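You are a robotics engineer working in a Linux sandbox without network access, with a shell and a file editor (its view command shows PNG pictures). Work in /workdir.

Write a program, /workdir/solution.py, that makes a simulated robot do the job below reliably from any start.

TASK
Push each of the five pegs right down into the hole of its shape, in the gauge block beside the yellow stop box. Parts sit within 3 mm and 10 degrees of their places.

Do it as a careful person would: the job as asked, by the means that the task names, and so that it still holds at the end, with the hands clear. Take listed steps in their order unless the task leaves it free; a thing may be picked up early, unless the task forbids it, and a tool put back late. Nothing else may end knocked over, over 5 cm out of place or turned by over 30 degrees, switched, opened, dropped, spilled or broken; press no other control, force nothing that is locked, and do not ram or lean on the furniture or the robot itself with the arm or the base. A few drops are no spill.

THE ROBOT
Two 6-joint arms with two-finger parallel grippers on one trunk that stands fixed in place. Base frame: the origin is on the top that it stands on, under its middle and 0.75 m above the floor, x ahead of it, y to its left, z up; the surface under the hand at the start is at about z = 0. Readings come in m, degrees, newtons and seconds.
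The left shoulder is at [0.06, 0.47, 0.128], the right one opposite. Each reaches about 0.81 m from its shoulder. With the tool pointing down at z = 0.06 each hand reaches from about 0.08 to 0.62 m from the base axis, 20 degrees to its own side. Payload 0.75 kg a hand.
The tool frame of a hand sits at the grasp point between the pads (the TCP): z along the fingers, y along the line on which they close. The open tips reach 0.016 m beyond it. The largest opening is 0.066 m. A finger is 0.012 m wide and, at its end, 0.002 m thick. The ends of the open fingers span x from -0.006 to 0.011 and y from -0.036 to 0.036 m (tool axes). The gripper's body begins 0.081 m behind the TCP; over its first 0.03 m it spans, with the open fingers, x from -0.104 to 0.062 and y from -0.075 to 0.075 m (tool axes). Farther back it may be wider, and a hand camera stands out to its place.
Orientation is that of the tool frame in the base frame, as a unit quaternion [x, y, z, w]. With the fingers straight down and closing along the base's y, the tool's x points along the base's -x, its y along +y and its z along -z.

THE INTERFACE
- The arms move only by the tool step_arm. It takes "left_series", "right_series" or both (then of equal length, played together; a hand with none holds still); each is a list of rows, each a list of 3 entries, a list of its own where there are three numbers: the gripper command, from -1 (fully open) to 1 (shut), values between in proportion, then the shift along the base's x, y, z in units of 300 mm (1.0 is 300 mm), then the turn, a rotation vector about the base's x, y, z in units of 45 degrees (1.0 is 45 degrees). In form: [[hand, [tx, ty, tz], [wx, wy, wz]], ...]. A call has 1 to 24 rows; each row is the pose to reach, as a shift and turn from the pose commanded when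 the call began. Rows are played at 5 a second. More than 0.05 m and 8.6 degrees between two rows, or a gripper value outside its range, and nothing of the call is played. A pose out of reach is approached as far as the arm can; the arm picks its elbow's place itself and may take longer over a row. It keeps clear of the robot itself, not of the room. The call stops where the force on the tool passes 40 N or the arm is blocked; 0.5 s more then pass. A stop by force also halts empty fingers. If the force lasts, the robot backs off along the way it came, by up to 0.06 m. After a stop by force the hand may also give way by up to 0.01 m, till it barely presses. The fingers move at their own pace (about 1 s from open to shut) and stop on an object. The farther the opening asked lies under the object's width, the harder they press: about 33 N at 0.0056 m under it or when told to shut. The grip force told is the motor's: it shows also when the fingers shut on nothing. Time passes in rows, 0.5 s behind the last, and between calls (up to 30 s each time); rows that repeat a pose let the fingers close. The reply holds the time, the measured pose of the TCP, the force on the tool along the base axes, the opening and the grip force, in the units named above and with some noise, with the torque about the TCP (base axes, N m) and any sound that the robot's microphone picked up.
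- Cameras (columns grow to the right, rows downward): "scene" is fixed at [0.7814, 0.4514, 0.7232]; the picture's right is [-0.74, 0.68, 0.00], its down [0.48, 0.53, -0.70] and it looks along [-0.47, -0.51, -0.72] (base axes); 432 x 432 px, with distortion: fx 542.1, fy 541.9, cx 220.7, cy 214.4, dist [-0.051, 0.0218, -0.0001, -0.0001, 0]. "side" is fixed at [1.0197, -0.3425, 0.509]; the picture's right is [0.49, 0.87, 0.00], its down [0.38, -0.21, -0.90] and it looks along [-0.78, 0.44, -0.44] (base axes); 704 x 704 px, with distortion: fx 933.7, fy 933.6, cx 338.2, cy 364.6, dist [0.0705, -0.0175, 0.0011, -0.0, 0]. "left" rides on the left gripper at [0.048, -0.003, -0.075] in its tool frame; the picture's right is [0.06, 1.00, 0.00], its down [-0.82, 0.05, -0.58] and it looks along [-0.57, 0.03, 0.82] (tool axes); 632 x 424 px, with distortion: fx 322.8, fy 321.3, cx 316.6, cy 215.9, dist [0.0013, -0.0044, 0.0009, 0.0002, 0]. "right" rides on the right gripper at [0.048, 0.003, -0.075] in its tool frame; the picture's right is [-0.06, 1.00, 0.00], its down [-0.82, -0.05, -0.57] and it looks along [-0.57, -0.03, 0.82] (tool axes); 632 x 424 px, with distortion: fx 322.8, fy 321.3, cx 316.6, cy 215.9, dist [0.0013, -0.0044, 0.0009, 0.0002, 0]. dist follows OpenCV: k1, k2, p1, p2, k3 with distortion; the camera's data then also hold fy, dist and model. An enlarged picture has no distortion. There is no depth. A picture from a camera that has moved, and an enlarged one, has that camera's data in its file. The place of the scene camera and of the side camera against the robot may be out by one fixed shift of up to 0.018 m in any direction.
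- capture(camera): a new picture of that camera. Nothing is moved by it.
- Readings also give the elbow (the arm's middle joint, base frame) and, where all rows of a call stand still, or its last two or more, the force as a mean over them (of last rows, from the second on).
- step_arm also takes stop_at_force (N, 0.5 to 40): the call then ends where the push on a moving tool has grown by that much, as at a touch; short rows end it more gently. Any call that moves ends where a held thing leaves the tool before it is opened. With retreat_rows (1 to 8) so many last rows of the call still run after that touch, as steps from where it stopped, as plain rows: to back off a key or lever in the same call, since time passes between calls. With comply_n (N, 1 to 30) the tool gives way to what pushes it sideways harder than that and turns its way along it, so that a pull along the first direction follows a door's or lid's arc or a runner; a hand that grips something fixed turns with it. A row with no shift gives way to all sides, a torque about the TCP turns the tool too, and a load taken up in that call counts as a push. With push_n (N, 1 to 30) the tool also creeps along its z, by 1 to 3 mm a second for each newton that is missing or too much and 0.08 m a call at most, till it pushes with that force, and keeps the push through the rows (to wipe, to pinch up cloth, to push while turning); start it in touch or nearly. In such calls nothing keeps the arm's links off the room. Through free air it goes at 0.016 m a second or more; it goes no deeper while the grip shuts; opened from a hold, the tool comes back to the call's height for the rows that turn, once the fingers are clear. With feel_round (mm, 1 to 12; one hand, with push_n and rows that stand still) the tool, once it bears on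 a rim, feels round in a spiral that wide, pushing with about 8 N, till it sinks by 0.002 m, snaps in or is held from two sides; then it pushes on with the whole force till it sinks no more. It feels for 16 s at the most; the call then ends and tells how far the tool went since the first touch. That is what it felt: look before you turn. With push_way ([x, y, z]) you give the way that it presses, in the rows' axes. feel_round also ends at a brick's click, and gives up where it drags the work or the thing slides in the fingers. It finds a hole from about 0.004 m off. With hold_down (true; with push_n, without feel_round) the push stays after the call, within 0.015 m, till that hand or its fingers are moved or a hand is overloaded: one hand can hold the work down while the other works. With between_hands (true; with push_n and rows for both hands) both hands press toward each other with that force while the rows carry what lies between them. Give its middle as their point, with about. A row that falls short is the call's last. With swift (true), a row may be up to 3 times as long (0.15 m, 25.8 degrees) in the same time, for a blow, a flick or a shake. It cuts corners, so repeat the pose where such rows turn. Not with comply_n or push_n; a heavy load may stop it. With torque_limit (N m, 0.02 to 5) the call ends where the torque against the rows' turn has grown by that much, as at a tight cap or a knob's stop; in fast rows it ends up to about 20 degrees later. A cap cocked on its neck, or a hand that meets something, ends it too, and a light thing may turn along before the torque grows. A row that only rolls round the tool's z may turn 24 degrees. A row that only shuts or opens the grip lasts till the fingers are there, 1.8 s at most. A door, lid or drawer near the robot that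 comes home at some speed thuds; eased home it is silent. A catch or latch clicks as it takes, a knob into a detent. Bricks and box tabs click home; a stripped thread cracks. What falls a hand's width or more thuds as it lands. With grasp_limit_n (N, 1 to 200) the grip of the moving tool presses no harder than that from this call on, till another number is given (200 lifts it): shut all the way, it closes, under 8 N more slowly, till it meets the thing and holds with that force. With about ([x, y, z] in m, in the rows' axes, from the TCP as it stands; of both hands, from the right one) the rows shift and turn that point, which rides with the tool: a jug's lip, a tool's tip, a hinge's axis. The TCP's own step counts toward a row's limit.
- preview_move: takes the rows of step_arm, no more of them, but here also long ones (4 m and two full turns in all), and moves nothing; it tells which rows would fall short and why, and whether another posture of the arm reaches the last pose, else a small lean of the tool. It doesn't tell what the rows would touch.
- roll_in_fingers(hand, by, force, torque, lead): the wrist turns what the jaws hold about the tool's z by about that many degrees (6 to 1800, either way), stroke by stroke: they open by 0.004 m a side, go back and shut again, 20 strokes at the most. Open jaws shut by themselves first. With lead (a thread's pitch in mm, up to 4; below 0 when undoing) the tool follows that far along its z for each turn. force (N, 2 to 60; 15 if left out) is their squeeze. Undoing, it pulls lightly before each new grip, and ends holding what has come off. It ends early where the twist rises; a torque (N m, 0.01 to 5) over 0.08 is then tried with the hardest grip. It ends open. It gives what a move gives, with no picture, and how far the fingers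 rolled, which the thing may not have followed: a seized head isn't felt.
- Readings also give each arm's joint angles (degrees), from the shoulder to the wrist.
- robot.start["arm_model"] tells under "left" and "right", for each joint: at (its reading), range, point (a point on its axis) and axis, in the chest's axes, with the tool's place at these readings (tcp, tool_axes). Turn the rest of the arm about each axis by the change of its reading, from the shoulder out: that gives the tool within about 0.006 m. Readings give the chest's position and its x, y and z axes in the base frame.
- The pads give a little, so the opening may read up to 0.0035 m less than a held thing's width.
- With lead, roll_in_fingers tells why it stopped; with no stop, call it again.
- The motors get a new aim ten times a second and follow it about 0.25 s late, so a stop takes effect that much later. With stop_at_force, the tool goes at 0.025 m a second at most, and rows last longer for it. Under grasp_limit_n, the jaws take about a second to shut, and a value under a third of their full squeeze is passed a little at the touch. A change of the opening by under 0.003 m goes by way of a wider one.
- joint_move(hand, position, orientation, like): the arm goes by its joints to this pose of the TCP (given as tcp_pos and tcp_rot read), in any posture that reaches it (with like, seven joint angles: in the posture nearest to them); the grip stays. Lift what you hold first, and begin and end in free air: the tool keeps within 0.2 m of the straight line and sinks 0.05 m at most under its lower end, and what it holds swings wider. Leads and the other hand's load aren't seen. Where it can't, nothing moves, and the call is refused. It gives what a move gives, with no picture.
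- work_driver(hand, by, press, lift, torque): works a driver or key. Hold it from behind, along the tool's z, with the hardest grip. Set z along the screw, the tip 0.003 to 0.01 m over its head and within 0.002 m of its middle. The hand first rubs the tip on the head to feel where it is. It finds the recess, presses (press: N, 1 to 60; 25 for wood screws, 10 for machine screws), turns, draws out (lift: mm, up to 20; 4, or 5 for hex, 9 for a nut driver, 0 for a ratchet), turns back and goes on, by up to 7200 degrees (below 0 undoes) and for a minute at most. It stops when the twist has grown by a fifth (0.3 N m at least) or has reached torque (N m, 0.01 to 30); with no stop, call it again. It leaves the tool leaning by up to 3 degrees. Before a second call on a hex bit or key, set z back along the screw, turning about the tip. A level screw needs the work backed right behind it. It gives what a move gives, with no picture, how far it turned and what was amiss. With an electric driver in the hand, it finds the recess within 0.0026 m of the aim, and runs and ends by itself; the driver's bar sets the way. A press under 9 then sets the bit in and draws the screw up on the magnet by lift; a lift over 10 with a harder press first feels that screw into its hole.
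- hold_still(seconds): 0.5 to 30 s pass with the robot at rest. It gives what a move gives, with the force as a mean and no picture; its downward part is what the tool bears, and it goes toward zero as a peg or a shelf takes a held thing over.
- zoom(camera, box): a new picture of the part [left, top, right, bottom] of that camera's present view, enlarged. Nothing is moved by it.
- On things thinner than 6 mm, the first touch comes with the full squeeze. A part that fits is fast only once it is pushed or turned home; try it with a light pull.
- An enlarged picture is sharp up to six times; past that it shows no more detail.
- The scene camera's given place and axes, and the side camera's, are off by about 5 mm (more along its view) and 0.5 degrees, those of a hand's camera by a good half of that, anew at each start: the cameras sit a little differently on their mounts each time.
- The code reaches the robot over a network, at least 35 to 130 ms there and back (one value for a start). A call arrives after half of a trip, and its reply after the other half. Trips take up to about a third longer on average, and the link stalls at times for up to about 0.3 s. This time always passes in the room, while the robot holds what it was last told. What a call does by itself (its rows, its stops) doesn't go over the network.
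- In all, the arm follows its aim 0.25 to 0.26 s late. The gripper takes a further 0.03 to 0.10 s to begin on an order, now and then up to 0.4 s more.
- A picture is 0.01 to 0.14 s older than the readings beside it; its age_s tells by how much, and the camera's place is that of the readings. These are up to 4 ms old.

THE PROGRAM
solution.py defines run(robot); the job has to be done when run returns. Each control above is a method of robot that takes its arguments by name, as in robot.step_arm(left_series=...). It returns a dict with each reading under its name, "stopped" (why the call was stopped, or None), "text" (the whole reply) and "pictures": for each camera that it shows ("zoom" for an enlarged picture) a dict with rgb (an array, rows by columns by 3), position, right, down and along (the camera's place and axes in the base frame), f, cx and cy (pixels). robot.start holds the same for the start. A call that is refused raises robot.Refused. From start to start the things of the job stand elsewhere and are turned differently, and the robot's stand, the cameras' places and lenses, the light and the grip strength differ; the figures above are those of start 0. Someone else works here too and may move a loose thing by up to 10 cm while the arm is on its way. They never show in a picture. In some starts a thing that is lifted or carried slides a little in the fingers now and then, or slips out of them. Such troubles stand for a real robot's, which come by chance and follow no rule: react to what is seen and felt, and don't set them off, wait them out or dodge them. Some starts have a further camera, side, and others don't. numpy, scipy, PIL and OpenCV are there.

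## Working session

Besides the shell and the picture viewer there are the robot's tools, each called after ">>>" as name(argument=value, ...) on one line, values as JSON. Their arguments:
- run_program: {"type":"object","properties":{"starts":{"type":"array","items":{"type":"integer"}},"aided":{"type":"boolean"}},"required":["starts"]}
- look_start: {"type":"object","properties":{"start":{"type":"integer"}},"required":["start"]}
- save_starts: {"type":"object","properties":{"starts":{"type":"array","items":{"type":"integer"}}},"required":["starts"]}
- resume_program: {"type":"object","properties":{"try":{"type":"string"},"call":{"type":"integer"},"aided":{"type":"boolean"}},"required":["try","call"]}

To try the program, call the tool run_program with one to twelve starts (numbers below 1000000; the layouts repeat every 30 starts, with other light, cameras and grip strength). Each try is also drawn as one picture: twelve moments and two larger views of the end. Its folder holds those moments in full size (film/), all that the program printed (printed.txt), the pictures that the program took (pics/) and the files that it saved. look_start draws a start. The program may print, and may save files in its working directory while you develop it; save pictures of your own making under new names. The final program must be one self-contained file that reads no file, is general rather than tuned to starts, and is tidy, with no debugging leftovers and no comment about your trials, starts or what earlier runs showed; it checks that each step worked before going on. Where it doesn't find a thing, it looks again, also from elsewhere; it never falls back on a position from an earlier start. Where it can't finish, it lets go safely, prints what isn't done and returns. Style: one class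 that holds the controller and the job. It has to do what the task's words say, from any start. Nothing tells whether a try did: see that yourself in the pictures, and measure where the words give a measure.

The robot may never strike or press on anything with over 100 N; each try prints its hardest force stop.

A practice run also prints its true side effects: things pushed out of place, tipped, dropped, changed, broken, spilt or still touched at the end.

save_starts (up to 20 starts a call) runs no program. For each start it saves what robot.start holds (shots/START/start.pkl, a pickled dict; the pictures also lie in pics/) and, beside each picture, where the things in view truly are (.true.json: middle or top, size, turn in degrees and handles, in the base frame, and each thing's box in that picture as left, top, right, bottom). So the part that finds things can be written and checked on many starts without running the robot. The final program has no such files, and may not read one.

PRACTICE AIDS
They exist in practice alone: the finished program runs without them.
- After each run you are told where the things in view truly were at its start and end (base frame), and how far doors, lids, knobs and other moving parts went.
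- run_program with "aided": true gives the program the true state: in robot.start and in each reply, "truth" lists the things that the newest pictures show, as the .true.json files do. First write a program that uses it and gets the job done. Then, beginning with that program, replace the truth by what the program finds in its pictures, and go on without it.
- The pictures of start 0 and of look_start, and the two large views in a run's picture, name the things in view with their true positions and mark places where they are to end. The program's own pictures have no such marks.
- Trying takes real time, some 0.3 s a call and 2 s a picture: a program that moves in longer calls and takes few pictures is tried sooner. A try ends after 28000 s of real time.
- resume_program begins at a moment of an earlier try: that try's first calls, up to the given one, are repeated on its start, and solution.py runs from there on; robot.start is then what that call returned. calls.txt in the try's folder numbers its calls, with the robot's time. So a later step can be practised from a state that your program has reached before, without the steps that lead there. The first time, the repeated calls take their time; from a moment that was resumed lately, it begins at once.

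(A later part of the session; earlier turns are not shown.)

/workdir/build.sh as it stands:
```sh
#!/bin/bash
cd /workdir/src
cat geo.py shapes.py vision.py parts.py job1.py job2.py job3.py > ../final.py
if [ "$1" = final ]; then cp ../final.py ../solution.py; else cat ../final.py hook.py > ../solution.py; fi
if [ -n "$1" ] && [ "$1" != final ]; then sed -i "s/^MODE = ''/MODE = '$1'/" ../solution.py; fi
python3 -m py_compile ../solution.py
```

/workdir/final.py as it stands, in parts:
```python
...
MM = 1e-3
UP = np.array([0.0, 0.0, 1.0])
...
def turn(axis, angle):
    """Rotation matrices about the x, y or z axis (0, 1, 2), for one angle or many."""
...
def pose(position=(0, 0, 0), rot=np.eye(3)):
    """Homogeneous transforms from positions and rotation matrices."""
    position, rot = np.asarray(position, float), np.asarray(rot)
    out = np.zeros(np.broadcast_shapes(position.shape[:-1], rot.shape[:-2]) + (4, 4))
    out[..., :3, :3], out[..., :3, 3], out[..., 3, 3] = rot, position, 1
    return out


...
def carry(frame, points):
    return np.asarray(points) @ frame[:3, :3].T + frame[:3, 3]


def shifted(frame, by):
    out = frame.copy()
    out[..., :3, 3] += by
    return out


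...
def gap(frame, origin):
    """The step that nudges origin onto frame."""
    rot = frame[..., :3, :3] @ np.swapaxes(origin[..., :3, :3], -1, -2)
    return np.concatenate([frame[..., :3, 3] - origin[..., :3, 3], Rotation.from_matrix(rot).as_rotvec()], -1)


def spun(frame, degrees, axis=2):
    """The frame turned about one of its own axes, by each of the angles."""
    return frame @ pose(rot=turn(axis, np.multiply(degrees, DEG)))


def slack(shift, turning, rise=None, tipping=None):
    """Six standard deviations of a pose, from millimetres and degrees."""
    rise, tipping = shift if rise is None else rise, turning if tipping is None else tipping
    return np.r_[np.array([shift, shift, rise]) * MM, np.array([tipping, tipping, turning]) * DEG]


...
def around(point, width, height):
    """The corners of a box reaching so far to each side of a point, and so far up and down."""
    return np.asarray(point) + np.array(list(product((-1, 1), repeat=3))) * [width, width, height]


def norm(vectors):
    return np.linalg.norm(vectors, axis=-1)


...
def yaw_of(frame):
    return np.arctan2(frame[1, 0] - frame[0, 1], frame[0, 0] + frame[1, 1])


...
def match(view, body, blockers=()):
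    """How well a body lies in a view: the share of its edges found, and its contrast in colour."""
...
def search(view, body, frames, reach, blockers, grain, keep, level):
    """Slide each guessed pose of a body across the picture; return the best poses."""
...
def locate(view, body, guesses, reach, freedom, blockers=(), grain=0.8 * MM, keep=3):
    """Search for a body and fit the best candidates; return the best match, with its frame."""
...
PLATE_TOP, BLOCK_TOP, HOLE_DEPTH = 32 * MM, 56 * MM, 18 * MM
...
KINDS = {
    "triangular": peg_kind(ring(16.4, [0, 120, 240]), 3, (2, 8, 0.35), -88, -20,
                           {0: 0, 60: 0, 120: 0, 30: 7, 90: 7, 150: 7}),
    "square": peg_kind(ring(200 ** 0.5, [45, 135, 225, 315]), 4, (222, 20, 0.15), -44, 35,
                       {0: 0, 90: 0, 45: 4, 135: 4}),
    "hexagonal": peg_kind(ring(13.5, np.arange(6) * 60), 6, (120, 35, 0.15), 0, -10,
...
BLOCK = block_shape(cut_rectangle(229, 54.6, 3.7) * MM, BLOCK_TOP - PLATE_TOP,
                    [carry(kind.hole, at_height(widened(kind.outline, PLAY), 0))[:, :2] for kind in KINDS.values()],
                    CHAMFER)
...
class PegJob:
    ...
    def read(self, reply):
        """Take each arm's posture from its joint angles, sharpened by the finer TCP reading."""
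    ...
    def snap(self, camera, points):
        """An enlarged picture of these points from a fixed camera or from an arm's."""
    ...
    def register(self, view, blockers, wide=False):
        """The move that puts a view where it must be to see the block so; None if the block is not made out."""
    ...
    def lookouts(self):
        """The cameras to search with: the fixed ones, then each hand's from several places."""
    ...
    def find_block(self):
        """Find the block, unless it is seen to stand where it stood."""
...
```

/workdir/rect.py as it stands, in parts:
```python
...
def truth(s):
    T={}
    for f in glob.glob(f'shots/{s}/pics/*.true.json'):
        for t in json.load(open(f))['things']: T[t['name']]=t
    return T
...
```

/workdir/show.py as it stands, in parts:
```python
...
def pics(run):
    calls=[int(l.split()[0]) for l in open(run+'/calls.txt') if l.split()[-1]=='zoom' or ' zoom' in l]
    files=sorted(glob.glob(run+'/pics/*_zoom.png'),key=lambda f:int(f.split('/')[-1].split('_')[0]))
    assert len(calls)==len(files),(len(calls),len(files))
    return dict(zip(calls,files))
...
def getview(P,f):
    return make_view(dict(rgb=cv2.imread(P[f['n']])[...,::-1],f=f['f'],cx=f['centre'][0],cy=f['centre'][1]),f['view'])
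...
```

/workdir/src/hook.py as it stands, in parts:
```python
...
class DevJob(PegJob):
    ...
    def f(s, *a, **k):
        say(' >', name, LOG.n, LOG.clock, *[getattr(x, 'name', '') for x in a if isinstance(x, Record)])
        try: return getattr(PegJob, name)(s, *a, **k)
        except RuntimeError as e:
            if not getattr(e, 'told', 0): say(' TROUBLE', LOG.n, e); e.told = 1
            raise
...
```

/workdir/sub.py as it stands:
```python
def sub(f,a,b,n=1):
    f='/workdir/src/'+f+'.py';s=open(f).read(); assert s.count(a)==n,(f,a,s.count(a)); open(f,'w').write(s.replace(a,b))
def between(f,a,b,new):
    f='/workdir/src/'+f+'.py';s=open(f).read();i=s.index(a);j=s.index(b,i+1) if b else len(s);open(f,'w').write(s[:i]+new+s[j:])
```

>>> run_program(starts=[710,747,778,793,815,849])

```text
start 710: the program ran to its end; ended at 722 s after 394 calls; force stops 0; side effects: none; picture: runs/017_start710/film.png
truly, at the start (base frame, m): gauge block middle [0.608, 0.097, 0.044], turned -35.0 degrees; triangular peg middle [0.207, -0.059, 0.028], turned -22.0 degrees; square peg middle [0.271, 0.044, 0.032], turned -91.0 degrees; hexagonal peg middle [0.325, -0.13, 0.028], turned 105.0 degrees; half-round peg middle [0.332, -0.012, 0.028], turned -148.0 degrees; flat peg middle [0.27, -0.056, 0.032], turned -91.0 degrees; yellow box stop release knob middle [0.454, 0.325, 0.124], turned to -0.0 degrees (shut 0.0, open 40.0); peg rack middle [0.27, -0.056, 0.007], turned -91.0 degrees; green practice cube middle [0.243, 0.297, 0.018], turned -88.0 degrees; hex key middle [0.245, 0.19, 0.003], turned -86.0 degrees; yellow stop box middle [0.454, 0.332, 0.073], turned -91.0 degrees; black practice cube middle [0.281, 0.335, 0.018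], turned -89.0 degrees; blue practice cube middle [0.243, 0.335, 0.018], turned -90.0 degrees; cube tray middle [0.262, 0.335, 0.008], turned -90.0 degrees; yellow practice cube middle [0.281, 0.373, 0.018], turned -91.0 degrees; red practice cube middle [0.243, 0.373, 0.018], turned -92.0 degrees
truly, at the end (base frame, m): gauge block middle [0.608, 0.097, 0.044], turned -35.0 degrees; triangular peg middle [0.532, 0.148, 0.066], turned 5.0 degrees; square peg middle [0.572, 0.123, 0.066], turned 0.0 degrees; hexagonal peg middle [0.608, 0.098, 0.066], turned 105.0 degrees; half-round peg middle [0.644, 0.072, 0.066], turned 36.0 degrees; flat peg middle [0.68, 0.046, 0.066], turned -89.0 degrees; thumb screw middle [0.275, 0.484, 0.015], turned -90.0 degrees; thumb screw middle [0.275, 0.52, 0.015], turned -90.0 degrees; thumb screw middle [0.275, 0.448, 0.015], turned -90.0 degrees; yellow practice cube middle [0.281, 0.373, 0.018], turned -91.0 degrees; red practice cube middle [0.243, 0.373, 0.018], turned -92.0 degrees; yellow box stop release knob middle [0.454, 0.325, 0.124], turned to -0.0 degrees (shut 0.0, open 40.0); black practice cube middle [0.281, 0.335, 0.018], turned -89.0 degrees; blue practice cube middle [0.243, 0.335, 0.018], turned -90.0 degrees; cube tray middle [0.262, 0.335, 0.008], turned -90.0 degrees; yellow stop box middle [0.454, 0.332, 0.073], turned -91.0 degrees
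truly, parts that move: yellow box stop release knob turns from 0 (shut) to 40 (open) degrees: -0 at the start, -0 to -0 on the way, -0 at the end; turntable power switch turns from 0 (shut) to 60 (open) degrees: 0 at the start, 0 to 0 on the way, 0 at the end; laptop lid turns from 0 (shut) to 113 (open) degrees: 113.1 at the start, 113.1 to 113.1 on the way, 113.1 at the end; yellow box stop button slides from 0 (shut) to 5 (open) mm: -0 at the start, -0 to -0 on the way, -0 at the end; turntable disc turns from 0 (shut) to 360 (open) degrees: 0 at the start, 0 to 0 on the way, 0 at the end; turntable mode switch turns from 0 (shut) to 60 (open) degrees: 0 at the start, 0 to 0 on the way, 0 at the end; turntable speed switch turns from 0 (shut) to 60 (open) degrees: 0 at the start, 0 to 0 on the way, 0 at the end; laptop enter key slides from 0 (shut) to 1 (open) mm: -0 at the start, -0 to -0 on the way, -0 at the end
All five pegs are right down.
depths [17.8, 18.2, 19.7, 17.3, 18.0] calls 394 clock 720.1

start 747: the program ran to its end; ended at 487 s after 297 calls; force stops 0; side effects: none; picture: runs/017_start747/film.png
truly, at the start (base frame, m): gauge block middle [0.488, 0.119, 0.044], turned 45.0 degrees; triangular peg middle [0.209, -0.202, 0.028], turned -2.0 degrees; square peg middle [0.25, -0.001, 0.028], turned 32.0 degrees; hexagonal peg middle [0.253, -0.206, 0.028], turned -85.0 degrees; half-round peg middle [0.232, 0.05, 0.028], turned 117.0 degrees; flat peg middle [0.313, -0.109, 0.032], turned -88.0 degrees; yellow box stop release knob middle [0.452, 0.331, 0.124], turned to -0.0 degrees (shut 0.0, open 40.0); yellow box stop button middle [0.452, 0.331, 0.112], slid to -0.0 (shut 0.0, open 0.005); yellow stop box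 middle [0.451, 0.338, 0.073], turned -89.0 degrees; peg rack middle [0.313, -0.109, 0.007], turned -88.0 degrees; black practice cube middle [0.281, 0.335, 0.018], turned -89.0 degrees; green practice cube middle [0.243, 0.297, 0.018], turned -88.0 degrees; yellow practice cube middle [0.281, 0.373, 0.018], turned -91.0 degrees; blue practice cube middle [0.243, 0.335, 0.018], turned -90.0 degrees; cube tray middle [0.262, 0.335, 0.008], turned -90.0 degrees; red practice cube middle [0.243, 0.373, 0.018], turned -92.0 degrees
truly, at the end (base frame, m): gauge block middle [0.488, 0.119, 0.044], turned 45.0 degrees; triangular peg middle [0.423, 0.06, 0.066], turned -35.0 degrees; square peg middle [0.457, 0.088, 0.066], turned -11.0 degrees; hexagonal peg middle [0.488, 0.119, 0.066], turned -175.0 degrees; half-round peg middle [0.52, 0.15, 0.066], turned 115.0 degrees; flat peg middle [0.551, 0.181, 0.066], turned -10.0 degrees; thumb screw middle [0.275, 0.484, 0.015], turned -90.0 degrees; thumb screw middle [0.275, 0.52, 0.015], turned -90.0 degrees; thumb screw middle [0.275, 0.448, 0.015], turned -90.0 degrees; yellow practice cube middle [0.281, 0.373, 0.018], turned -91.0 degrees; red practice cube middle [0.243, 0.373, 0.018], turned -92.0 degrees; yellow box stop release knob middle [0.452, 0.331, 0.124], turned to -0.0 degrees (shut 0.0, open 40.0); yellow box stop button middle [0.452, 0.331, 0.112], slid to -0.0 (shut 0.0, open 0.005); black practice cube middle [0.281, 0.335, 0.018], turned -89.0 degrees; blue practice cube middle [0.243, 0.335, 0.018], turned -90.0 degrees; cube tray middle [0.262, 0.335, 0.008], turned -90.0 degrees
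truly, parts that move: yellow box stop release knob turns from 0 (shut) to 40 (open) degrees: -0 at the start, -0 to -0 on the way, -0 at the end; yellow box stop button slides from 0 (shut) to 5 (open) mm: -0 at the start, -0 to -0 on the way, -0 at the end; laptop lid turns from 0 (shut) to 113 (open) degrees: 113.1 at the start, 113.1 to 113.1 on the way, 113.1 at the end; laptop enter key slides from 0 (shut) to 1 (open) mm: -0 at the start, -0 to -0 on the way, -0 at the end
All five pegs are right down.
depths [18.2, 18.6, 18.1, 18.5, 17.5] calls 297 clock 484.9

start 778: the program ran to its end; ended at 666 s after 353 calls; force stops 0; side effects: none; picture: runs/017_start778/film.png
truly, at the start (base frame, m): gauge block middle [0.565, 0.131, 0.044], turned -91.0 degrees; triangular peg middle [0.342, -0.128, 0.006], turned 67.0 degrees; square peg middle [0.293, 0.107, 0.028], turned 117.0 degrees; hexagonal peg middle [0.252, -0.195, 0.028], turned -180.0 degrees; half-round peg middle [0.221, -0.06, 0.028], turned 28.0 degrees; flat peg middle [0.289, -0.054, 0.032], turned -93.0 degrees; yellow box stop release knob middle [0.443, 0.339, 0.124], turned to -0.0 degrees (shut 0.0, open 40.0); yellow stop box middle [0.443, 0.346, 0.073], turned -89.0 degrees; peg rack middle [0.288, -0.054, 0.007], turned -93.0 degrees; black practice cube middle [0.281, 0.335, 0.018], turned -89.0 degrees; green practice cube middle [0.243, 0.297, 0.018], turned -88.0 degrees; blue practice cube middle [0.243, 0.335, 0.018], turned -90.0 degrees; yellow practice cube middle [0.281, 0.373, 0.018], turned -91.0 degrees; cube tray middle [0.262, 0.335, 0.008], turned -90.0 degrees; hex key middle [0.245, 0.19, 0.003], turned -86.0 degrees; red practice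 cube middle [0.243, 0.373, 0.018], turned -92.0 degrees
truly, at the end (base frame, m): gauge block middle [0.565, 0.131, 0.044], turned -91.0 degrees; triangular peg middle [0.565, 0.215, 0.066], turned 69.0 degrees; square peg middle [0.566, 0.175, 0.066], turned 124.0 degrees; hexagonal peg middle [0.565, 0.131, 0.066], turned -131.0 degrees; half-round peg middle [0.564, 0.087, 0.066], turned -21.0 degrees; flat peg middle [0.564, 0.043, 0.066], turned -146.0 degrees; thumb screw middle [0.275, 0.484, 0.015], turned -90.0 degrees; thumb screw middle [0.275, 0.52, 0.015], turned -90.0 degrees; thumb screw middle [0.275, 0.448, 0.015], turned -90.0 degrees; yellow box stop release knob middle [0.443, 0.339, 0.124], turned to -0.0 degrees (shut 0.0, open 40.0); yellow practice cube middle [0.281, 0.373, 0.018], turned -91.0 degrees; red practice cube middle [0.243, 0.373, 0.018], turned -92.0 degrees; black practice cube middle [0.281, 0.335, 0.018], turned -89.0 degrees; blue practice cube middle [0.243, 0.335, 0.018], turned -90.0 degrees; yellow stop box middle [0.443, 0.346, 0.073], turned -89.0 degrees; cube tray middle [0.262, 0.335, 0.008], turned -90.0 degrees
truly, parts that move: yellow box stop release knob turns from 0 (shut) to 40 (open) degrees: -0 at the start, -0 to -0 on the way, -0 at the end; laptop lid turns from 0 (shut) to 113 (open) degrees: 113.1 at the start, 113.1 to 113.1 on the way, 113.1 at the end; turntable disc turns from 0 (shut) to 360 (open) degrees: 0 at the start, 0 to 0 on the way, 0 at the end; turntable mode switch turns from 0 (shut) to 60 (open) degrees: 0 at the start, 0 to 0 on the way, 0 at the end; turntable speed switch turns from 0 (shut) to 60 (open) degrees: 0 at the start, 0 to 0 on the way, 0 at the end; laptop enter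 key slides from 0 (shut) to 1 (open) mm: -0 at the start, -0 to -0 on the way, -0 at the end
All five pegs are right down.
depths [17.8, 17.5, 18.4, 18.2, 17.4] calls 353 clock 659.7

start 793: the program ran to its end; ended at 520 s after 299 calls; force stops 0; side effects: none; picture: runs/017_start793/film.png
truly, at the start (base frame, m): gauge block middle [0.519, 0.128, 0.044], turned -66.0 degrees; triangular peg middle [0.224, -0.146, 0.028], turned -5.0 degrees; square peg middle [0.223, 0.075, 0.028], turned -63.0 degrees; hexagonal peg middle [0.317, -0.2, 0.028], turned 144.0 degrees; half-round peg middle [0.228, 0.009, 0.028], turned 5.0 degrees; flat peg middle [0.28, -0.05, 0.032], turned -90.0 degrees; yellow box stop release knob middle [0.437, 0.315, 0.124], turned to -0.0 degrees (shut 0.0, open 40.0); yellow box stop button middle [0.437, 0.315, 0.112], slid to -0.0 (shut 0.0, open 0.005); yellow stop box middle [0.437, 0.322, 0.073], turned -87.0 degrees; peg rack middle [0.28, -0.05, 0.007], turned -90.0 degrees; black practice cube middle [0.281, 0.335, 0.018], turned -89.0 degrees; green practice cube middle [0.243, 0.297, 0.018], turned -88.0 degrees; blue practice cube middle [0.243, 0.335, 0.018], turned -90.0 degrees; yellow practice cube middle [0.281, 0.373, 0.018], turned -91.0 degrees; hex key middle [0.245, 0.19, 0.003], turned -86.0 degrees; cube tray middle [0.262, 0.335, 0.008], turned -90.0 degrees
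truly, at the end (base frame, m): gauge block middle [0.52, 0.127, 0.044], turned -66.0 degrees; triangular peg middle [0.485, 0.204, 0.066], turned 94.0 degrees; square peg middle [0.502, 0.168, 0.066], turned -31.0 degrees; hexagonal peg middle [0.52, 0.127, 0.066], turned -167.0 degrees; half-round peg middle [0.537, 0.087, 0.066], turned 3.0 degrees; flat peg middle [0.555, 0.047, 0.066], turned -121.0 degrees; thumb screw middle [0.275, 0.484, 0.015], turned -90.0 degrees; thumb screw middle [0.275, 0.52, 0.015], turned -90.0 degrees; thumb screw middle [0.275, 0.448, 0.015], turned -90.0 degrees; yellow practice cube middle [0.281, 0.373, 0.018], turned -91.0 degrees; red practice cube middle [0.243, 0.373, 0.018], turned -92.0 degrees; yellow box stop release knob middle [0.437, 0.315, 0.124], turned to -0.0 degrees (shut 0.0, open 40.0); yellow box stop button middle [0.437, 0.315, 0.112], slid to -0.0 (shut 0.0, open 0.005); black practice cube middle [0.281, 0.335, 0.018], turned -89.0 degrees; blue practice cube middle [0.243, 0.335, 0.018], turned -90.0 degrees; cube tray middle [0.262, 0.335, 0.008], turned -90.0 degrees
truly, parts that move: yellow box stop release knob turns from 0 (shut) to 40 (open) degrees: -0 at the start, -0 to -0 on the way, -0 at the end; yellow box stop button slides from 0 (shut) to 5 (open) mm: -0 at the start, -0 to -0 on the way, -0 at the end; laptop lid turns from 0 (shut) to 113 (open) degrees: 113.1 at the start, 113.1 to 113.1 on the way, 113.1 at the end; turntable disc turns from 0 (shut) to 360 (open) degrees: 0 at the start, 0 to 0 on the way, 0 at the end; laptop enter key slides from 0 (shut) to 1 (open) mm: -0 at the start, -0 to -0 on the way, -0 at the end; laptop power key slides from 0 (shut) to 1 (open) mm: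 -0 at the start, -0 to -0 on the way, -0 at the end
All five pegs are right down.
depths [17.7, 17.5, 18.3, 18.6, 17.3] calls 299 clock 514.0

start 815: the program ran to its end; ended at 482 s after 288 calls; force stops 0; side effects: none; picture: runs/017_start815/film.png
truly, at the start (base frame, m): gauge block middle [0.491, 0.124, 0.044], turned 172.0 degrees; triangular peg middle [0.244, -0.114, 0.032], turned -89.0 degrees; square peg middle [0.253, 0.099, 0.028], turned -5.0 degrees; hexagonal peg middle [0.176, -0.177, 0.028], turned 168.0 degrees; half-round peg middle [0.185, 0.028, 0.028], turned 19.0 degrees; flat peg middle [0.244, -0.068, 0.032], turned -89.0 degrees; yellow box stop release knob middle [0.397, 0.323, 0.124], turned to -0.0 degrees (shut 0.0, open 40.0); yellow box stop button middle [0.397, 0.323, 0.112], slid to -0.0 (shut 0.0, open 0.005); yellow stop box middle [0.397, 0.33, 0.073], turned -93.0 degrees; peg rack middle [0.244, -0.068, 0.007], turned -89.0 degrees; black practice cube middle [0.231, 0.335, 0.018], turned -89.0 degrees; green practice cube middle [0.193, 0.297, 0.018], turned -88.0 degrees; yellow practice cube middle [0.231, 0.373, 0.018], turned -91.0 degrees; blue practice cube middle [0.193, 0.335, 0.018], turned -90.0 degrees; cube tray middle [0.212, 0.335, 0.008], turned -90.0 degrees; red practice cube middle [0.193, 0.373, 0.018], turned -92.0 degrees
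truly, at the end (base frame, m): gauge block middle [0.491, 0.124, 0.044], turned 172.0 degrees; triangular peg middle [0.575, 0.113, 0.066], turned -28.0 degrees; square peg middle [0.535, 0.118, 0.066], turned 118.0 degrees; hexagonal peg middle [0.491, 0.124, 0.066], turned -108.0 degrees; half-round peg middle [0.447, 0.13, 0.066], turned -117.0 degrees; flat peg middle [0.404, 0.135, 0.066], turned -63.0 degrees; yellow box stop release knob middle [0.397, 0.323, 0.124], turned to -0.0 degrees (shut 0.0, open 40.0); thumb screw middle [0.225, 0.484, 0.015], turned -90.0 degrees; thumb screw middle [0.225, 0.52, 0.015], turned -90.0 degrees; yellow box stop button middle [0.397, 0.323, 0.112], slid to -0.0 (shut 0.0, open 0.005); thumb screw middle [0.225, 0.448, 0.015], turned -90.0 degrees; yellow practice cube middle [0.231, 0.373, 0.018], turned -91.0 degrees; red practice cube middle [0.193, 0.373, 0.018], turned -92.0 degrees; yellow stop box middle [0.397, 0.33, 0.073], turned -93.0 degrees; black practice cube middle [0.231, 0.335, 0.018], turned -89.0 degrees; blue practice cube middle [0.193, 0.335, 0.018], turned -90.0 degrees
truly, parts that move: yellow box stop release knob turns from 0 (shut) to 40 (open) degrees: -0 at the start, -0 to -0 on the way, -0 at the end; yellow box stop button slides from 0 (shut) to 5 (open) mm: -0 at the start, -0 to -0 on the way, -0 at the end; turntable disc turns from 0 (shut) to 360 (open) degrees: 0 at the start, 0 to 0 on the way, 0 at the end; turntable power switch turns from 0 (shut) to 60 (open) degrees: 0 at the start, 0 to 0 on the way, 0 at the end; laptop enter key slides from 0 (shut) to 1 (open) mm: -0 at the start, -0 to -0 on the way, -0 at the end; turntable mode switch turns from 0 (shut) to 60 (open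) degrees: 0 at the start, 0 to 0 on the way, 0 at the end
All five pegs are right down.
depths [17.8, 18.2, 18.2, 18.3, 18.5] calls 288 clock 476.7

start 849: the program ran to its end; ended at 583 s after 348 calls; force stops 0; side effects: none; picture: runs/017_start849/film.png
truly, at the start (base frame, m): gauge block middle [0.56, 0.088, 0.044], turned -149.0 degrees; triangular peg middle [0.224, -0.067, 0.028], turned -119.0 degrees; square peg middle [0.27, 0.106, 0.028], turned -66.0 degrees; hexagonal peg middle [0.28, -0.15, 0.032], turned -90.0 degrees; half-round peg middle [0.225, 0.018, 0.028], turned -174.0 degrees; flat peg middle [0.28, -0.05, 0.032], turned -90.0 degrees; yellow box stop release knob middle [0.405, 0.313, 0.124], turned to -0.0 degrees (shut 0.0, open 40.0); yellow box stop button middle [0.405, 0.313, 0.112], slid to -0.0 (shut 0.0, open 0.005); yellow stop box middle [0.405, 0.321, 0.073], turned -88.0 degrees; peg rack middle [0.28, -0.05, 0.007], turned -90.0 degrees; black practice cube middle [0.281, 0.335, 0.018], turned -89.0 degrees; green practice cube middle [0.243, 0.297, 0.018], turned -88.0 degrees; blue practice cube middle [0.243, 0.335, 0.018], turned -90.0 degrees; hex key middle [0.245, 0.19, 0.003], turned -86.0 degrees; yellow practice cube middle [0.281, 0.373, 0.018], turned -91.0 degrees; cube tray middle [0.262, 0.335, 0.008], turned -90.0 degrees
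truly, at the end (base frame, m): gauge block middle [0.56, 0.088, 0.044], turned -149.0 degrees; triangular peg middle [0.632, 0.132, 0.066], turned 11.0 degrees; square peg middle [0.598, 0.11, 0.066], turned -24.0 degrees; hexagonal peg middle [0.56, 0.088, 0.066], turned -69.0 degrees; half-round peg middle [0.522, 0.065, 0.066], turned -78.0 degrees; flat peg middle [0.484, 0.043, 0.066], turned -23.0 degrees; thumb screw middle [0.275, 0.484, 0.015], turned -90.0 degrees; thumb screw middle [0.275, 0.52, 0.015], turned -90.0 degrees; thumb screw middle [0.275, 0.448, 0.015], turned -90.0 degrees; yellow box stop release knob middle [0.405, 0.313, 0.124], turned to -0.0 degrees (shut 0.0, open 40.0); yellow box stop button middle [0.405, 0.313, 0.112], slid to -0.0 (shut 0.0, open 0.005); yellow practice cube middle [0.281, 0.373, 0.018], turned -91.0 degrees; red practice cube middle [0.243, 0.373, 0.018], turned -92.0 degrees; black practice cube middle [0.281, 0.335, 0.018], turned -89.0 degrees; blue practice cube middle [0.243, 0.335, 0.018], turned -90.0 degrees; yellow stop box middle [0.405, 0.321, 0.073], turned -88.0 degrees
truly, parts that move: yellow box stop release knob turns from 0 (shut) to 40 (open) degrees: -0 at the start, -0 to -0 on the way, -0 at the end; yellow box stop button slides from 0 (shut) to 5 (open) mm: -0 at the start, -0 to -0 on the way, -0 at the end; laptop enter key slides from 0 (shut) to 1 (open) mm: -0 at the start, -0 to -0 on the way, -0 at the end; laptop lid turns from 0 (shut) to 113 (open) degrees: 113.1 at the start, 113.1 to 113.1 on the way, 113.1 at the end; laptop power key slides from 0 (shut) to 1 (open) mm: -0 at the start, -0 to -0 on the way, -0 at the end
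Trouble: the triangular peg may have been moved
All five pegs are right down.
depths [17.9, 18.9, 18.3, 18.3, 19.0] calls 348 clock 582.5
```

```bash
cd /workdir && d=runs/017_start849; grep -B9 -A22 "TROUBLE" $d/dev.txt | cut -c1-150; grep "FOUND.*tri" $d/dev.txt; echo ==== ; grep -h "PLAN\|TIP\|coax\|DEPTH\|TROUBLE" runs/017_start793/dev.txt | cut -c1-100 | head -70
```

```text
 FOUND 22 half-round (array([241.,  30.,  -0.]), 1)
    loc 24 flat e0.80 c0.99 n91 [294.4 -38.    3.7   0.    0.   89. ] 0.7s
 FOUND 24 flat (array([294., -38.,   4.]), 0)
 > fetch 24 36.7 triangular
 PLAN triangular left direct cost 1.1 tilt 35 w 25 [650. 143.  44.] 0.1s
 TAKE 24 triangular left cost 1.1 w 25 lean 1 tool z [-0.49, -0.29, -0.82] [237. -58.  27.]
   mv 26 l miss [ 4.4 -2.2  2.3 -0.4 -0.6 -0. ] q [-58.  57.  38. -33.  87.  91.] w66.0 
    loc 27 trian e0.85 c0.89 n137 [ -8.6 -11.    3.3  -1.3   0.4  -1.5] 0.4s
 GRIP 27 w 66.0
 TROUBLE 27 the triangular peg may have been moved
 > retreat 27 47.6 left
   mv 28 l miss [-0.6  0.2 -1.5  0.  -0.1 -0.1] q [-56.  57.  29. -33.  96.  88.] w66.0 {'free': False}
 > retreat 28 50.1 right
 > survey 28 50.1
   mv 30 l miss [-2.3 -1.3  2.5  0.  -0.9  0. ] q [  7. -16. 100.  -0.  95.   7.] w66.0 
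    loc 31 block e0.90 c0.72 n524 [ 0.2 -0.  -0.2 -0.8 -0.4  0. ] 0.8s
    loc 32 rack e0.96 c0.63 n188 [-0.  0. -0. -0.  0. -0.] 0.8s
    loc 33 trian e0.89 c0.53 n109 [ 0.   0.  -0.   0.  -0.   0.1] 0.6s
 FOUND 33 triangular (array([237., -58.,  -0.]), 1)
    loc 34 squar e0.85 c0.41 n127 [ 0.   0.  -0.  -0.   0.  -0.1] 0.6s
 FOUND 34 square (array([286., 118.,  -0.]), 1)
    loc 35 hexag e0.77 c1.00 n89 [  0.1   0.3   0.    0.1   0.1 -56.6] 0.6s
 FOUND 35 hexagonal (array([ 294., -137.,    4.]), 0)
    loc 36 half- e0.87 c0.56 n115 [-0.1 -0.2  0.   0.  -0.   2.4] 0.8s
 FOUND 36 half-round (array([241.,  30.,  -0.]), 1)
    loc 37 flat e0.81 c0.99 n91 [ 0.   0.  -0.   0.   0.   0.1] 0.6s
 FOUND 37 flat (array([294., -38.,   4.]), 0)
 > fetch 37 56.7 triangular
 PLAN triangular left direct cost 5.1 tilt 35 w 25 [650. 143.  44.] 0.1s
 TAKE 37 triangular left cost 5.1 w 25 lean 1 tool z [-0.49, -0.29, -0.82] [237. -58.  27.]
   mv 39 l miss [ 2.7  2.1 -0.1 -0.1 -0.3  0. ] q [-58.  56.  41. -34.  86.  92.] w66.0 
    loc 40 trian e0.86 c0.89 n136 [ -9.1 -11.1   3.2  -1.4   0.6  -1.5] 0.4s
 FOUND 16 triangular (array([237., -58.,  -0.]), 1)
 FOUND 33 triangular (array([237., -58.,  -0.]), 1)
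====
 PLAN flat left direct cost 1.7 tilt 30 w 28 [562.  49.  44.] 0.1s
 PLAN flat left direct cost 1.0 tilt 30 w 27 [562.  49.  44.] 0.0s
  TIP [ 2.7 -1.8 43.3 -0.7 -0.8 -0.5] held [ 0.  -0.  -0.2  0.  -1.  -0.1]
  TIP [-1.4 -1.1 14.7 -0.1  0.3  0.6] held [ 0.  -0.1 -0.   0.  -0.8 -0.2]
  TIP [ 0.  -0.7  4.7  0.7 -0.3  0.1] held [ 0.1 -0.1 -0.1  0.1 -0.5 -0.1]
  TIP [ 0.2 -0.5 -1.8 -0.5  0.2 -0.9] held [ 0.3 -0.  -0.1  0.1 -0.1  0.2]
 > coax 63 98.8 left
  TIP [-0.   0.1 -4.7  0.5  0.2  0.5] held [ 0.8  0.  -0.4 -0.2  0.7 -0.3]
  TIP [ -0.1  -0.1 -18.2   0.4   0.7  -0.2] held [ 1.6 -0.  -1.1 -0.1  2.3 -0.3]
 DEPTH 85 flat True 18.1
 PLAN half-round left direct cost 0.5 tilt 25 w 20 [545.  90.  44.] 0.1s
 PLAN half-round left direct cost 0.5 tilt 25 w 19 [545.  90.  44.] 0.0s
  TIP [-2.1 -0.1 43.7  0.3 -0.4  1.2] held [-0.1 -0.1  0.2 -0.1  0.  -0.2]
  TIP [-0.2  0.4 14.   0.3  0.9 -0.2] held [ 0.1 -0.1  0.1 -0.   0.3 -0.4]
  TIP [-0.5  0.7  2.1  0.8 -0.1  0.6] held [ 0.4 -0.3  0.3  0.1  0.9 -0.9]
  TIP [ 0.1  0.  -9.   0.6 -0.8  0.3] held [ 0.  -0.1  0.3 -0.1  0.2 -0.7]
  TIP [  0.5   0.1 -17.7   0.5  -0.    0.2] held [ 0.7  0.   0.  -0.5  1.9 -0.9]
 DEPTH 136 half-round True 17.3
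 DEPTH 140 flat True 17.8
 PLAN hexagonal left direct cost 1.8 tilt 45 w 23 [527. 130.  44.] 0.1s
 PLAN hexagonal left direct cost 0.3 tilt 44 w 23 [527. 130.  44.] 0.0s
  TIP [-1.3  0.5 43.7  0.6  0.  -2.4] held [ 0.1 -0.2  0.1  1.6  0.   1.8]
  TIP [-0.5  0.1 15.1  0.   0.3  0.1] held [ 0.1 -0.4 -0.1  2.1  0.   2.1]
  TIP [-0.2  0.2  4.1  0.3  0.9  0.6] held [ 0.4 -0.3 -0.3  1.9  0.6  1.9]
  TIP [ 0.7 -0.5 -0.4  0.8  2.2 -0. ] held [ 1.9 -0.1 -3.   1.8  4.1  2.2]
 > coax 171 291.5 left
  TIP [ 0.   0.1 -4.7 -0.7 -1.3  2. ] held [ 1.1 -0.1 -1.9  0.5  2.3  0.6]
  TIP [  0.2  -0.  -18.    0.5   0.2  -0.7] held [ 1.4  0.4 -2.5 -0.3  2.8  1.1]
 DEPTH 189 hexagonal True 18.7
 DEPTH 193 half-round True 17.7
 DEPTH 194 flat True 18.4
 PLAN square left direct cost 0.0 tilt 15 w 20 [509. 170.  44.] 0.1s
 PLAN square left direct cost 0.0 tilt 15 w 19 [509. 170.  44.] 0.0s
  TIP [ 0.1  1.2 42.4  0.6  0.2  1. ] held [ 0.  -0.   0.5 -0.1  0.3  0.1]
  TIP [ 0.6  0.7 11.4 -0.6  0.5 -0.3] held [ 0.3 -0.1  0.3  0.   0.5  0.6]
  TIP [ 0.1 -0.5  4.7 -0.5  0.5 -0.5] held [ 0.2 -0.   0.5 -0.1  0.5 -0. ]
  TIP [ 0.2 -0.5 -1.1  0.6  2.3 -0.1] held [ 1.9 -0.  -0.5 -0.   3.1 -0.1]
 > coax 224 388.3 left
  TIP [  0.2  -0.2 -11.1   0.3  -0.2  -0.6] held [ 2.6 -0.4 -0.8  0.6  3.9  1.1]
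  TIP [ -0.   -0.2 -18.3   0.1   1.   -0.9] held [ 2.6 -0.3 -1.1  0.5  4.   1.4]
 DEPTH 243 square True 17.8
 DEPTH 244 hexagonal True 18.8
 DEPTH 245 half-round True 18.7
 DEPTH 246 flat True 18.2
 PLAN triangular left direct cost 1.6 tilt 25 w 25 [491. 210.  44.] 0.2s
 PLAN triangular left direct cost 1.0 tilt 24 w 24 [491. 210.  44.] 0.0s
  TIP [-3.7  0.6 37.3  0.1  0.5 -0.4] held [ 2.4 -0.4  3.3  0.8  1.   0.3]
  TIP [ 0.5 -0.8 13.6 -0.4  0.3  0. ] held [ 2.6 -0.3  2.9  0.6  1.   0.1]
  TIP [ 0.1 -0.5  3.9  0.2 -0.   0.2] held [ 2.8 -0.3  2.7  0.5  1.   0.1]
  TIP [-0.1  0.4 -6.4  0.1  0.4  0.2] held [ 3.2 -0.3  2.5  0.3  1.5 -0.1]
  TIP [  1.2   0.6 -18.8   0.6  -0.5   0.1] held [ 3.3 -0.1  2.1  0.   2.  -0.1]
 DEPTH 295 triangular True 17.7
 DEPTH 296 square True 17.5
 DEPTH 297 hexagonal True 18.3
 DEPTH 298 half-round True 18.6
 DEPTH 299 flat True 17.3
```

```bash
cd /workdir && python3 - <<'E'
import glob,re,numpy as np
for run in sorted(glob.glob('runs/01[4567]_*')):
    L=open(run+'/dev.txt').read().splitlines();out=[];w=False
    for l in L:
        if l.startswith(' > survey'): w=True
        elif w and l.startswith('    loc') and 'block' in l:
            v=np.array(re.search(r'\[(.*)\]',l).group(1).split(),float);w=False
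            if abs(v[0])<100: out.append(v)
    o=np.array(out);print(run[5:],len(o),'range xy,yaw',np.ptp(o[:,[0,1,5]],axis=0).round(1), 'last',o[-1,[0,1,5]])
E
```

```text
014_start58 10 range xy,yaw [2.4 0.9 0.8] last [-0.7 -0.3  0. ]
014_start61 11 range xy,yaw [0.2 0.2 0.5] last [-0.2 -0.1 -0.2]
014_start62 21 range xy,yaw [2.4 1.5 0.5] last [-0.4 -0.1  0.2]
014_start64 14 range xy,yaw [1.2 0.6 0.5] last [-0.2 -0.3  0.1]
015_start125 5 range xy,yaw [1.8 0.1 0.1] last [-3.7  0.3  0.2]
015_start158 5 range xy,yaw [1.3 0.3 0.1] last [-3.2 -0.6  0.1]
015_start189 5 range xy,yaw [0.6 0.2 0.2] last [ 0.5 -0.3  0. ]
015_start222 10 range xy,yaw [1.5 0.3 0.2] last [-0.4 -0.1  0.1]
015_start253 7 range xy,yaw [1.3 0.4 0.4] last [-1.  -0.3 -0.4]
015_start284 5 range xy,yaw [1.6 0.3 1. ] last [-1.7  0.4  0.6]
015_start315 5 range xy,yaw [3.4 1.2 0.3] last [-2.2 -0.8 -0.3]
015_start347 11 range xy,yaw [0.6 0.6 0.2] last [ 0.5 -0.4 -0. ]
016_start378 5 range xy,yaw [1.3 0.6 0.5] last [-0.4 -0.1 -0.3]
016_start409 7 range xy,yaw [0.1 0.1 0.1] last [ 0.2 -0.1  0.1]
016_start441 6 range xy,yaw [2.  0.6 0.9] last [-1.  -0.3  0.1]
016_start472 5 range xy,yaw [3.6 1.9 0.2] last [-1.9 -0.8 -0.2]
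016_start503 5 range xy,yaw [1.6 0.2 0.8] last [-1.8 -0.2 -0.1]
016_start534 5 range xy,yaw [0.2 0.1 0.2] last [ 0.1  0.2 -0.3]
016_start565 5 range xy,yaw [1.4 0.4 0.4] last [-0.8  0.2  0.1]
016_start596 5 range xy,yaw [0.5 0.2 0. ] last [-0.5 -0.1  0. ]
016_start627 7 range xy,yaw [1.8 0.9 0. ] last [-2.7 -1.4 -0. ]
016_start658 6 range xy,yaw [1.2 0.1 0.4] last [-1.  -0.  -0.1]
016_start680 9 range xy,yaw [1.5 0.5 0.1] last [-1.5  0.4  0.1]
016_start697 6 range xy,yaw [0.9 0.4 0.1] last [-0.7  0.3  0. ]
017_start710 7 range xy,yaw [0.4 0.3 0. ] last [ 0.3 -0.3 -0. ]
017_start747 5 range xy,yaw [2.  0.4 0.3] last [-1.3  0.3 -0.1]
017_start778 6 range xy,yaw [3.7 2.  0.6] last [-1.5 -0.8 -0.2]
017_start793 5 range xy,yaw [1.6 0.5 1.2] last [-1.  -0.3 -0.6]
017_start815 5 range xy,yaw [1.3 0.1 0.1] last [-1.7  0.   0.1]
017_start849 6 range xy,yaw [2.1 0.8 0.1] last [-1.9 -0.8  0.1]
```

```bash
cd /workdir && python3 - <<'E'
import glob,re,numpy as np
from rect import truth
for run in sorted(glob.glob('runs/0[01][0-9]_*/dev.txt')):
    s=int(re.search(r'start(\d+)',run).group(1));T=truth(s%30);seen={};out=[]
    for l in open(run):
        m=re.match(r' FOUND \d+ (\S+) \(array\(\[(.*?)\]',l)
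        if m and m.group(1) not in seen and m.group(1)+' peg' in T:
            seen[m.group(1)]=np.array(m.group(2).split(','),float)[:2]-np.array(T[m.group(1)+' peg']['centre'][:2])*1000
    if seen:
        d=np.array(list(seen.values()));r=np.linalg.norm(d-np.median(d,0),axis=1)
        if r.max()>5: print(run[5:-8],dict(zip(seen,r.round())))
print('done')
E
```

```text
009_start58 {'triangular': np.float64(27.0), 'square': np.float64(1.0), 'hexagonal': np.float64(2.0), 'half-round': np.float64(1.0), 'flat': np.float64(0.0)}
010_start67 {'triangular': np.float64(5.0), 'square': np.float64(0.0), 'hexagonal': np.float64(1.0), 'half-round': np.float64(1.0), 'flat': np.float64(0.0)}
010_start80 {'triangular': np.float64(5.0), 'square': np.float64(0.0), 'hexagonal': np.float64(2.0), 'half-round': np.float64(0.0), 'flat': np.float64(0.0)}
010_start88 {'triangular': np.float64(28.0), 'square': np.float64(1.0), 'hexagonal': np.float64(1.0), 'half-round': np.float64(0.0), 'flat': np.float64(1.0)}
013_start28 {'triangular': np.float64(28.0), 'square': np.float64(2.0), 'hexagonal': np.float64(1.0), 'half-round': np.float64(0.0), 'flat': np.float64(1.0)}
013_start58 {'triangular': np.float64(27.0), 'square': np.float64(1.0), 'hexagonal': np.float64(2.0), 'half-round': np.float64(1.0), 'flat': np.float64(1.0)}
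014_start58 {'triangular': np.float64(27.0), 'square': np.float64(1.0), 'hexagonal': np.float64(2.0), 'half-round': np.float64(1.0), 'flat': np.float64(1.0)}
015_start284 {'triangular': np.float64(5.0), 'square': np.float64(0.0), 'hexagonal': np.float64(1.0), 'half-round': np.float64(0.0), 'flat': np.float64(1.0)}
016_start658 {'triangular': np.float64(28.0), 'square': np.float64(1.0), 'hexagonal': np.float64(1.0), 'half-round': np.float64(1.0), 'flat': np.float64(0.0)}
016_start697 {'triangular': np.float64(5.0), 'square': np.float64(0.0), 'hexagonal': np.float64(0.0), 'half-round': np.float64(0.0), 'flat': np.float64(0.0)}
017_start778 {'triangular': np.float64(27.0), 'square': np.float64(1.0), 'hexagonal': np.float64(2.0), 'half-round': np.float64(1.0), 'flat': np.float64(0.0)}
done
```

```bash
cd /workdir && cat > e9.py <<'E'
from sub import *
between('job2', "    def find_block(self", "    def find_fixtures", '''    def find_block(self):
        """Find the block, unless it is seen to stand where it stood; the pegs in it go along."""
        places = [pose([x, y, BLOCK_TOP]) for x, y in product((0.42, 0.53, 0.64), (-0.01, 0.1, 0.21))]
        guesses = np.vstack([spun(place, np.arange(0, 360, 6)) for place in places])
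        flat, seated = slack(20, 5, rise=15, tipping=1), [peg for peg in self.pegs if peg.depth > 0]

        def seated_in(frame):
            return [Record(shape=peg.shape, frame=shifted(frame @ peg.kind.hole, -UP * peg.depth)) for peg in seated]

        for camera in self.lookouts():
            fingers = self.fingers(camera)
            if self.block.frame is not None:
                corners = carry(self.block.frame, BLOCK.corners * 1.25)
                shift = self.register(self.snap(camera, corners), fingers)
                if shift is not None and norm(carry(shift, corners) - corners).mean() < 10 * MM:
                    return
            view = self.snap(camera, around([0.53, 0.1, BLOCK_TOP], 0.25, 0.01))
            rough = locate(view, self.block, guesses, 60 * MM, flat, fingers, 2.5 * MM, keep=6)
            if rough.score == 0:
                continue
            view = self.snap(camera, carry(rough.frame, BLOCK.corners * 1.5))
            found = max((locate(view, self.block, spun(frame, (-2, 0, 2)), 12 * MM, flat, fingers + seated_in(frame))
                         for frame in spun(rough.frame, (0, 180))), key=lambda find: find.score)
            if found.edges > 0.55 and found.contrast > 0.1:
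                self.block.frame = pose([*found.frame[:2, 3], BLOCK_TOP], turn(2, yaw_of(found.frame)))
                for peg, body in zip(seated, seated_in(self.block.frame)):
                    peg.frame = body.frame
                return
        raise RuntimeError("the gauge block was not found")

''')
E
python3 e9.py; ./build.sh; cat > t38.py <<'E'
from show import *
import glob,re
exec(open('/workdir/final.py').read())
np.set_printoptions(precision=1,suppress=True,linewidth=200)
places = [pose([x, y, BLOCK_TOP]) for x, y in product((0.42, 0.53, 0.64), (-0.01, 0.1, 0.21))]
guesses = np.vstack([spun(place, np.arange(0, 360, 6)) for place in places]);flat=slack(20, 5, rise=15, tipping=1)
for run in sorted(glob.glob('runs/01[67]_*'))[int(sys.argv[1])::2]:
    F=pickle.load(open(run+'/fits.pkl','rb'));P=pics(run)
    b=[f for f in F if f['name']=='block'][1]['frame'];B=pose([*b[:2,3],BLOCK_TOP],turn(2,yaw_of(b)))
    ov=[f for f in F if f['name']=='rack'][-1];fine=[f for f in F if f['name']=='block' and f['n']<ov['n']][-1]
    blk_=Record(shape=BLOCK,colour=None,frame=None)
    seated_in=lambda fr:[Record(shape=k.shape,frame=shifted(fr@k.hole,-UP*HOLE_DEPTH)) for k in KINDS.values()]
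    rough=locate(getview(P,ov),blk_,guesses,60*MM,flat,[],2.5*MM,keep=6)
    v=getview(P,fine)
    fs=[locate(v,blk_,spun(fr,(-2,0,2)),12*MM,flat,seated_in(fr)) for fr in spun(rough.frame,(0,180))]
    g=lambda f:(gap(f.frame,B)/slack(1,1))[[0,1,5]]
    print(run[5:],'rough %.2f %.2f'%(rough.edges,rough.contrast),g(rough),*['| %.2f %.2f %s'%(f.edges,f.contrast,g(f)) for f in fs],flush=True)
E
python3 t38.py 0 > o0.txt & python3 t38.py 1 > o1.txt; wait; cat o0.txt o1.txt
```

```text
016_start378 rough 0.76 0.05 [3.3 2.2 0. ] | 0.89 0.71 [-1.  -0.5 -0.3] | 0.50 0.37 [  -1.2   -0.8 -179.8]
016_start441 rough 0.68 0.22 [ 2.2  1.2 -0.9] | 0.93 0.49 [-1.7 -0.6 -0.2] | 0.51 0.24 [  -3.8   -2.2 -179.9]
016_start503 rough 0.68 0.26 [-1.8 -0.3 -0.7] | 0.94 0.53 [-1.7 -0.2 -0.2] | 0.65 0.37 [  -1.6   -0.3 -179.6]
016_start565 rough 0.76 0.08 [ 4.6 -1.7 -0.1] | 0.23 -0.02 [17.2 18.8  2. ] | 0.16 0.03 [  23.    -3.1 -177.6]
016_start627 rough 0.66 0.26 [-1.3  1.  -0.4] | 0.93 0.57 [-2.3 -1.2  0. ] | 0.46 0.30 [   2.7    0.2 -178.4]
016_start680 rough 0.71 0.25 [-1.7  0.3  0.2] | 0.95 0.50 [-1.1  0.3  0.1] | 0.61 0.38 [  -2.4    0.7 -179.8]
017_start710 rough 0.91 0.44 [ 0.4 -0.4  0. ] | 0.94 0.70 [ 0.   0.3 -0.2] | 0.60 0.38 [   0.1    0.5 -179.6]
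017_start778 rough 0.75 0.25 [-3.3 -0.9 -0.5] | 0.91 0.56 [-3.3 -1.7 -0.4] | 0.48 0.36 [ -6.2  -4.7 178.7]
017_start815 rough 0.70 0.29 [-0.3  0.6  0. ] | 0.95 0.68 [-1.5 -0.   0.1] | 0.53 0.45 [ -1.6   0.1 178.7]
016_start409 rough 0.86 0.30 [ 0.1 -1.5  0.7] | 0.93 0.80 [-0.2 -0.1 -0.1] | 0.62 0.45 [  -0.5   -0.9 -179.8]
016_start472 rough 0.78 0.31 [-1.9 -0.  -0.6] | 0.94 0.58 [-1.9 -0.9 -0.2] | 0.51 0.33 [  -3.    -1.3 -179.5]
016_start534 rough 0.88 0.41 [-0.2 -0.2  0.3] | 0.93 0.81 [ 0.3  0.3 -0.3] | 0.59 0.49 [  2.7   2.2 179.8]
016_start596 rough 0.73 0.41 [-2.  -0.4  0.3] | 0.96 0.52 [-0.2 -0.   0. ] | 0.55 0.42 [ -3.1  -2.3 179.7]
016_start658 rough 0.71 0.37 [ 4.   0.1 -0.6] | 0.93 0.70 [-1.2 -0.  -0.2] | 0.50 0.37 [  -2.9   -0.5 -179.7]
016_start697 rough 0.77 0.05 [ 7.6 -3.1  0.5] | 0.85 0.63 [-1.   0.5  0.1] | 0.39 0.32 [ -8.8   3.7 179.3]
017_start747 rough 0.72 0.28 [-1.9  1.  -0.2] | 0.94 0.53 [-1.1  0.2 -0. ] | 0.63 0.33 [  0.2  -0.4 179.5]
017_start793 rough 0.66 0.23 [ 1.   0.7 -0.8] | 0.95 0.55 [-1.1 -0.4 -0.2] | 0.55 0.32 [  -4.    -1.7 -179.5]
017_start849 rough 0.68 0.30 [-1.5  0.6 -0.1] | 0.94 0.59 [-2. -1. -0.] | 0.49 0.42 [ -7.4  -3.4 177.6]
```

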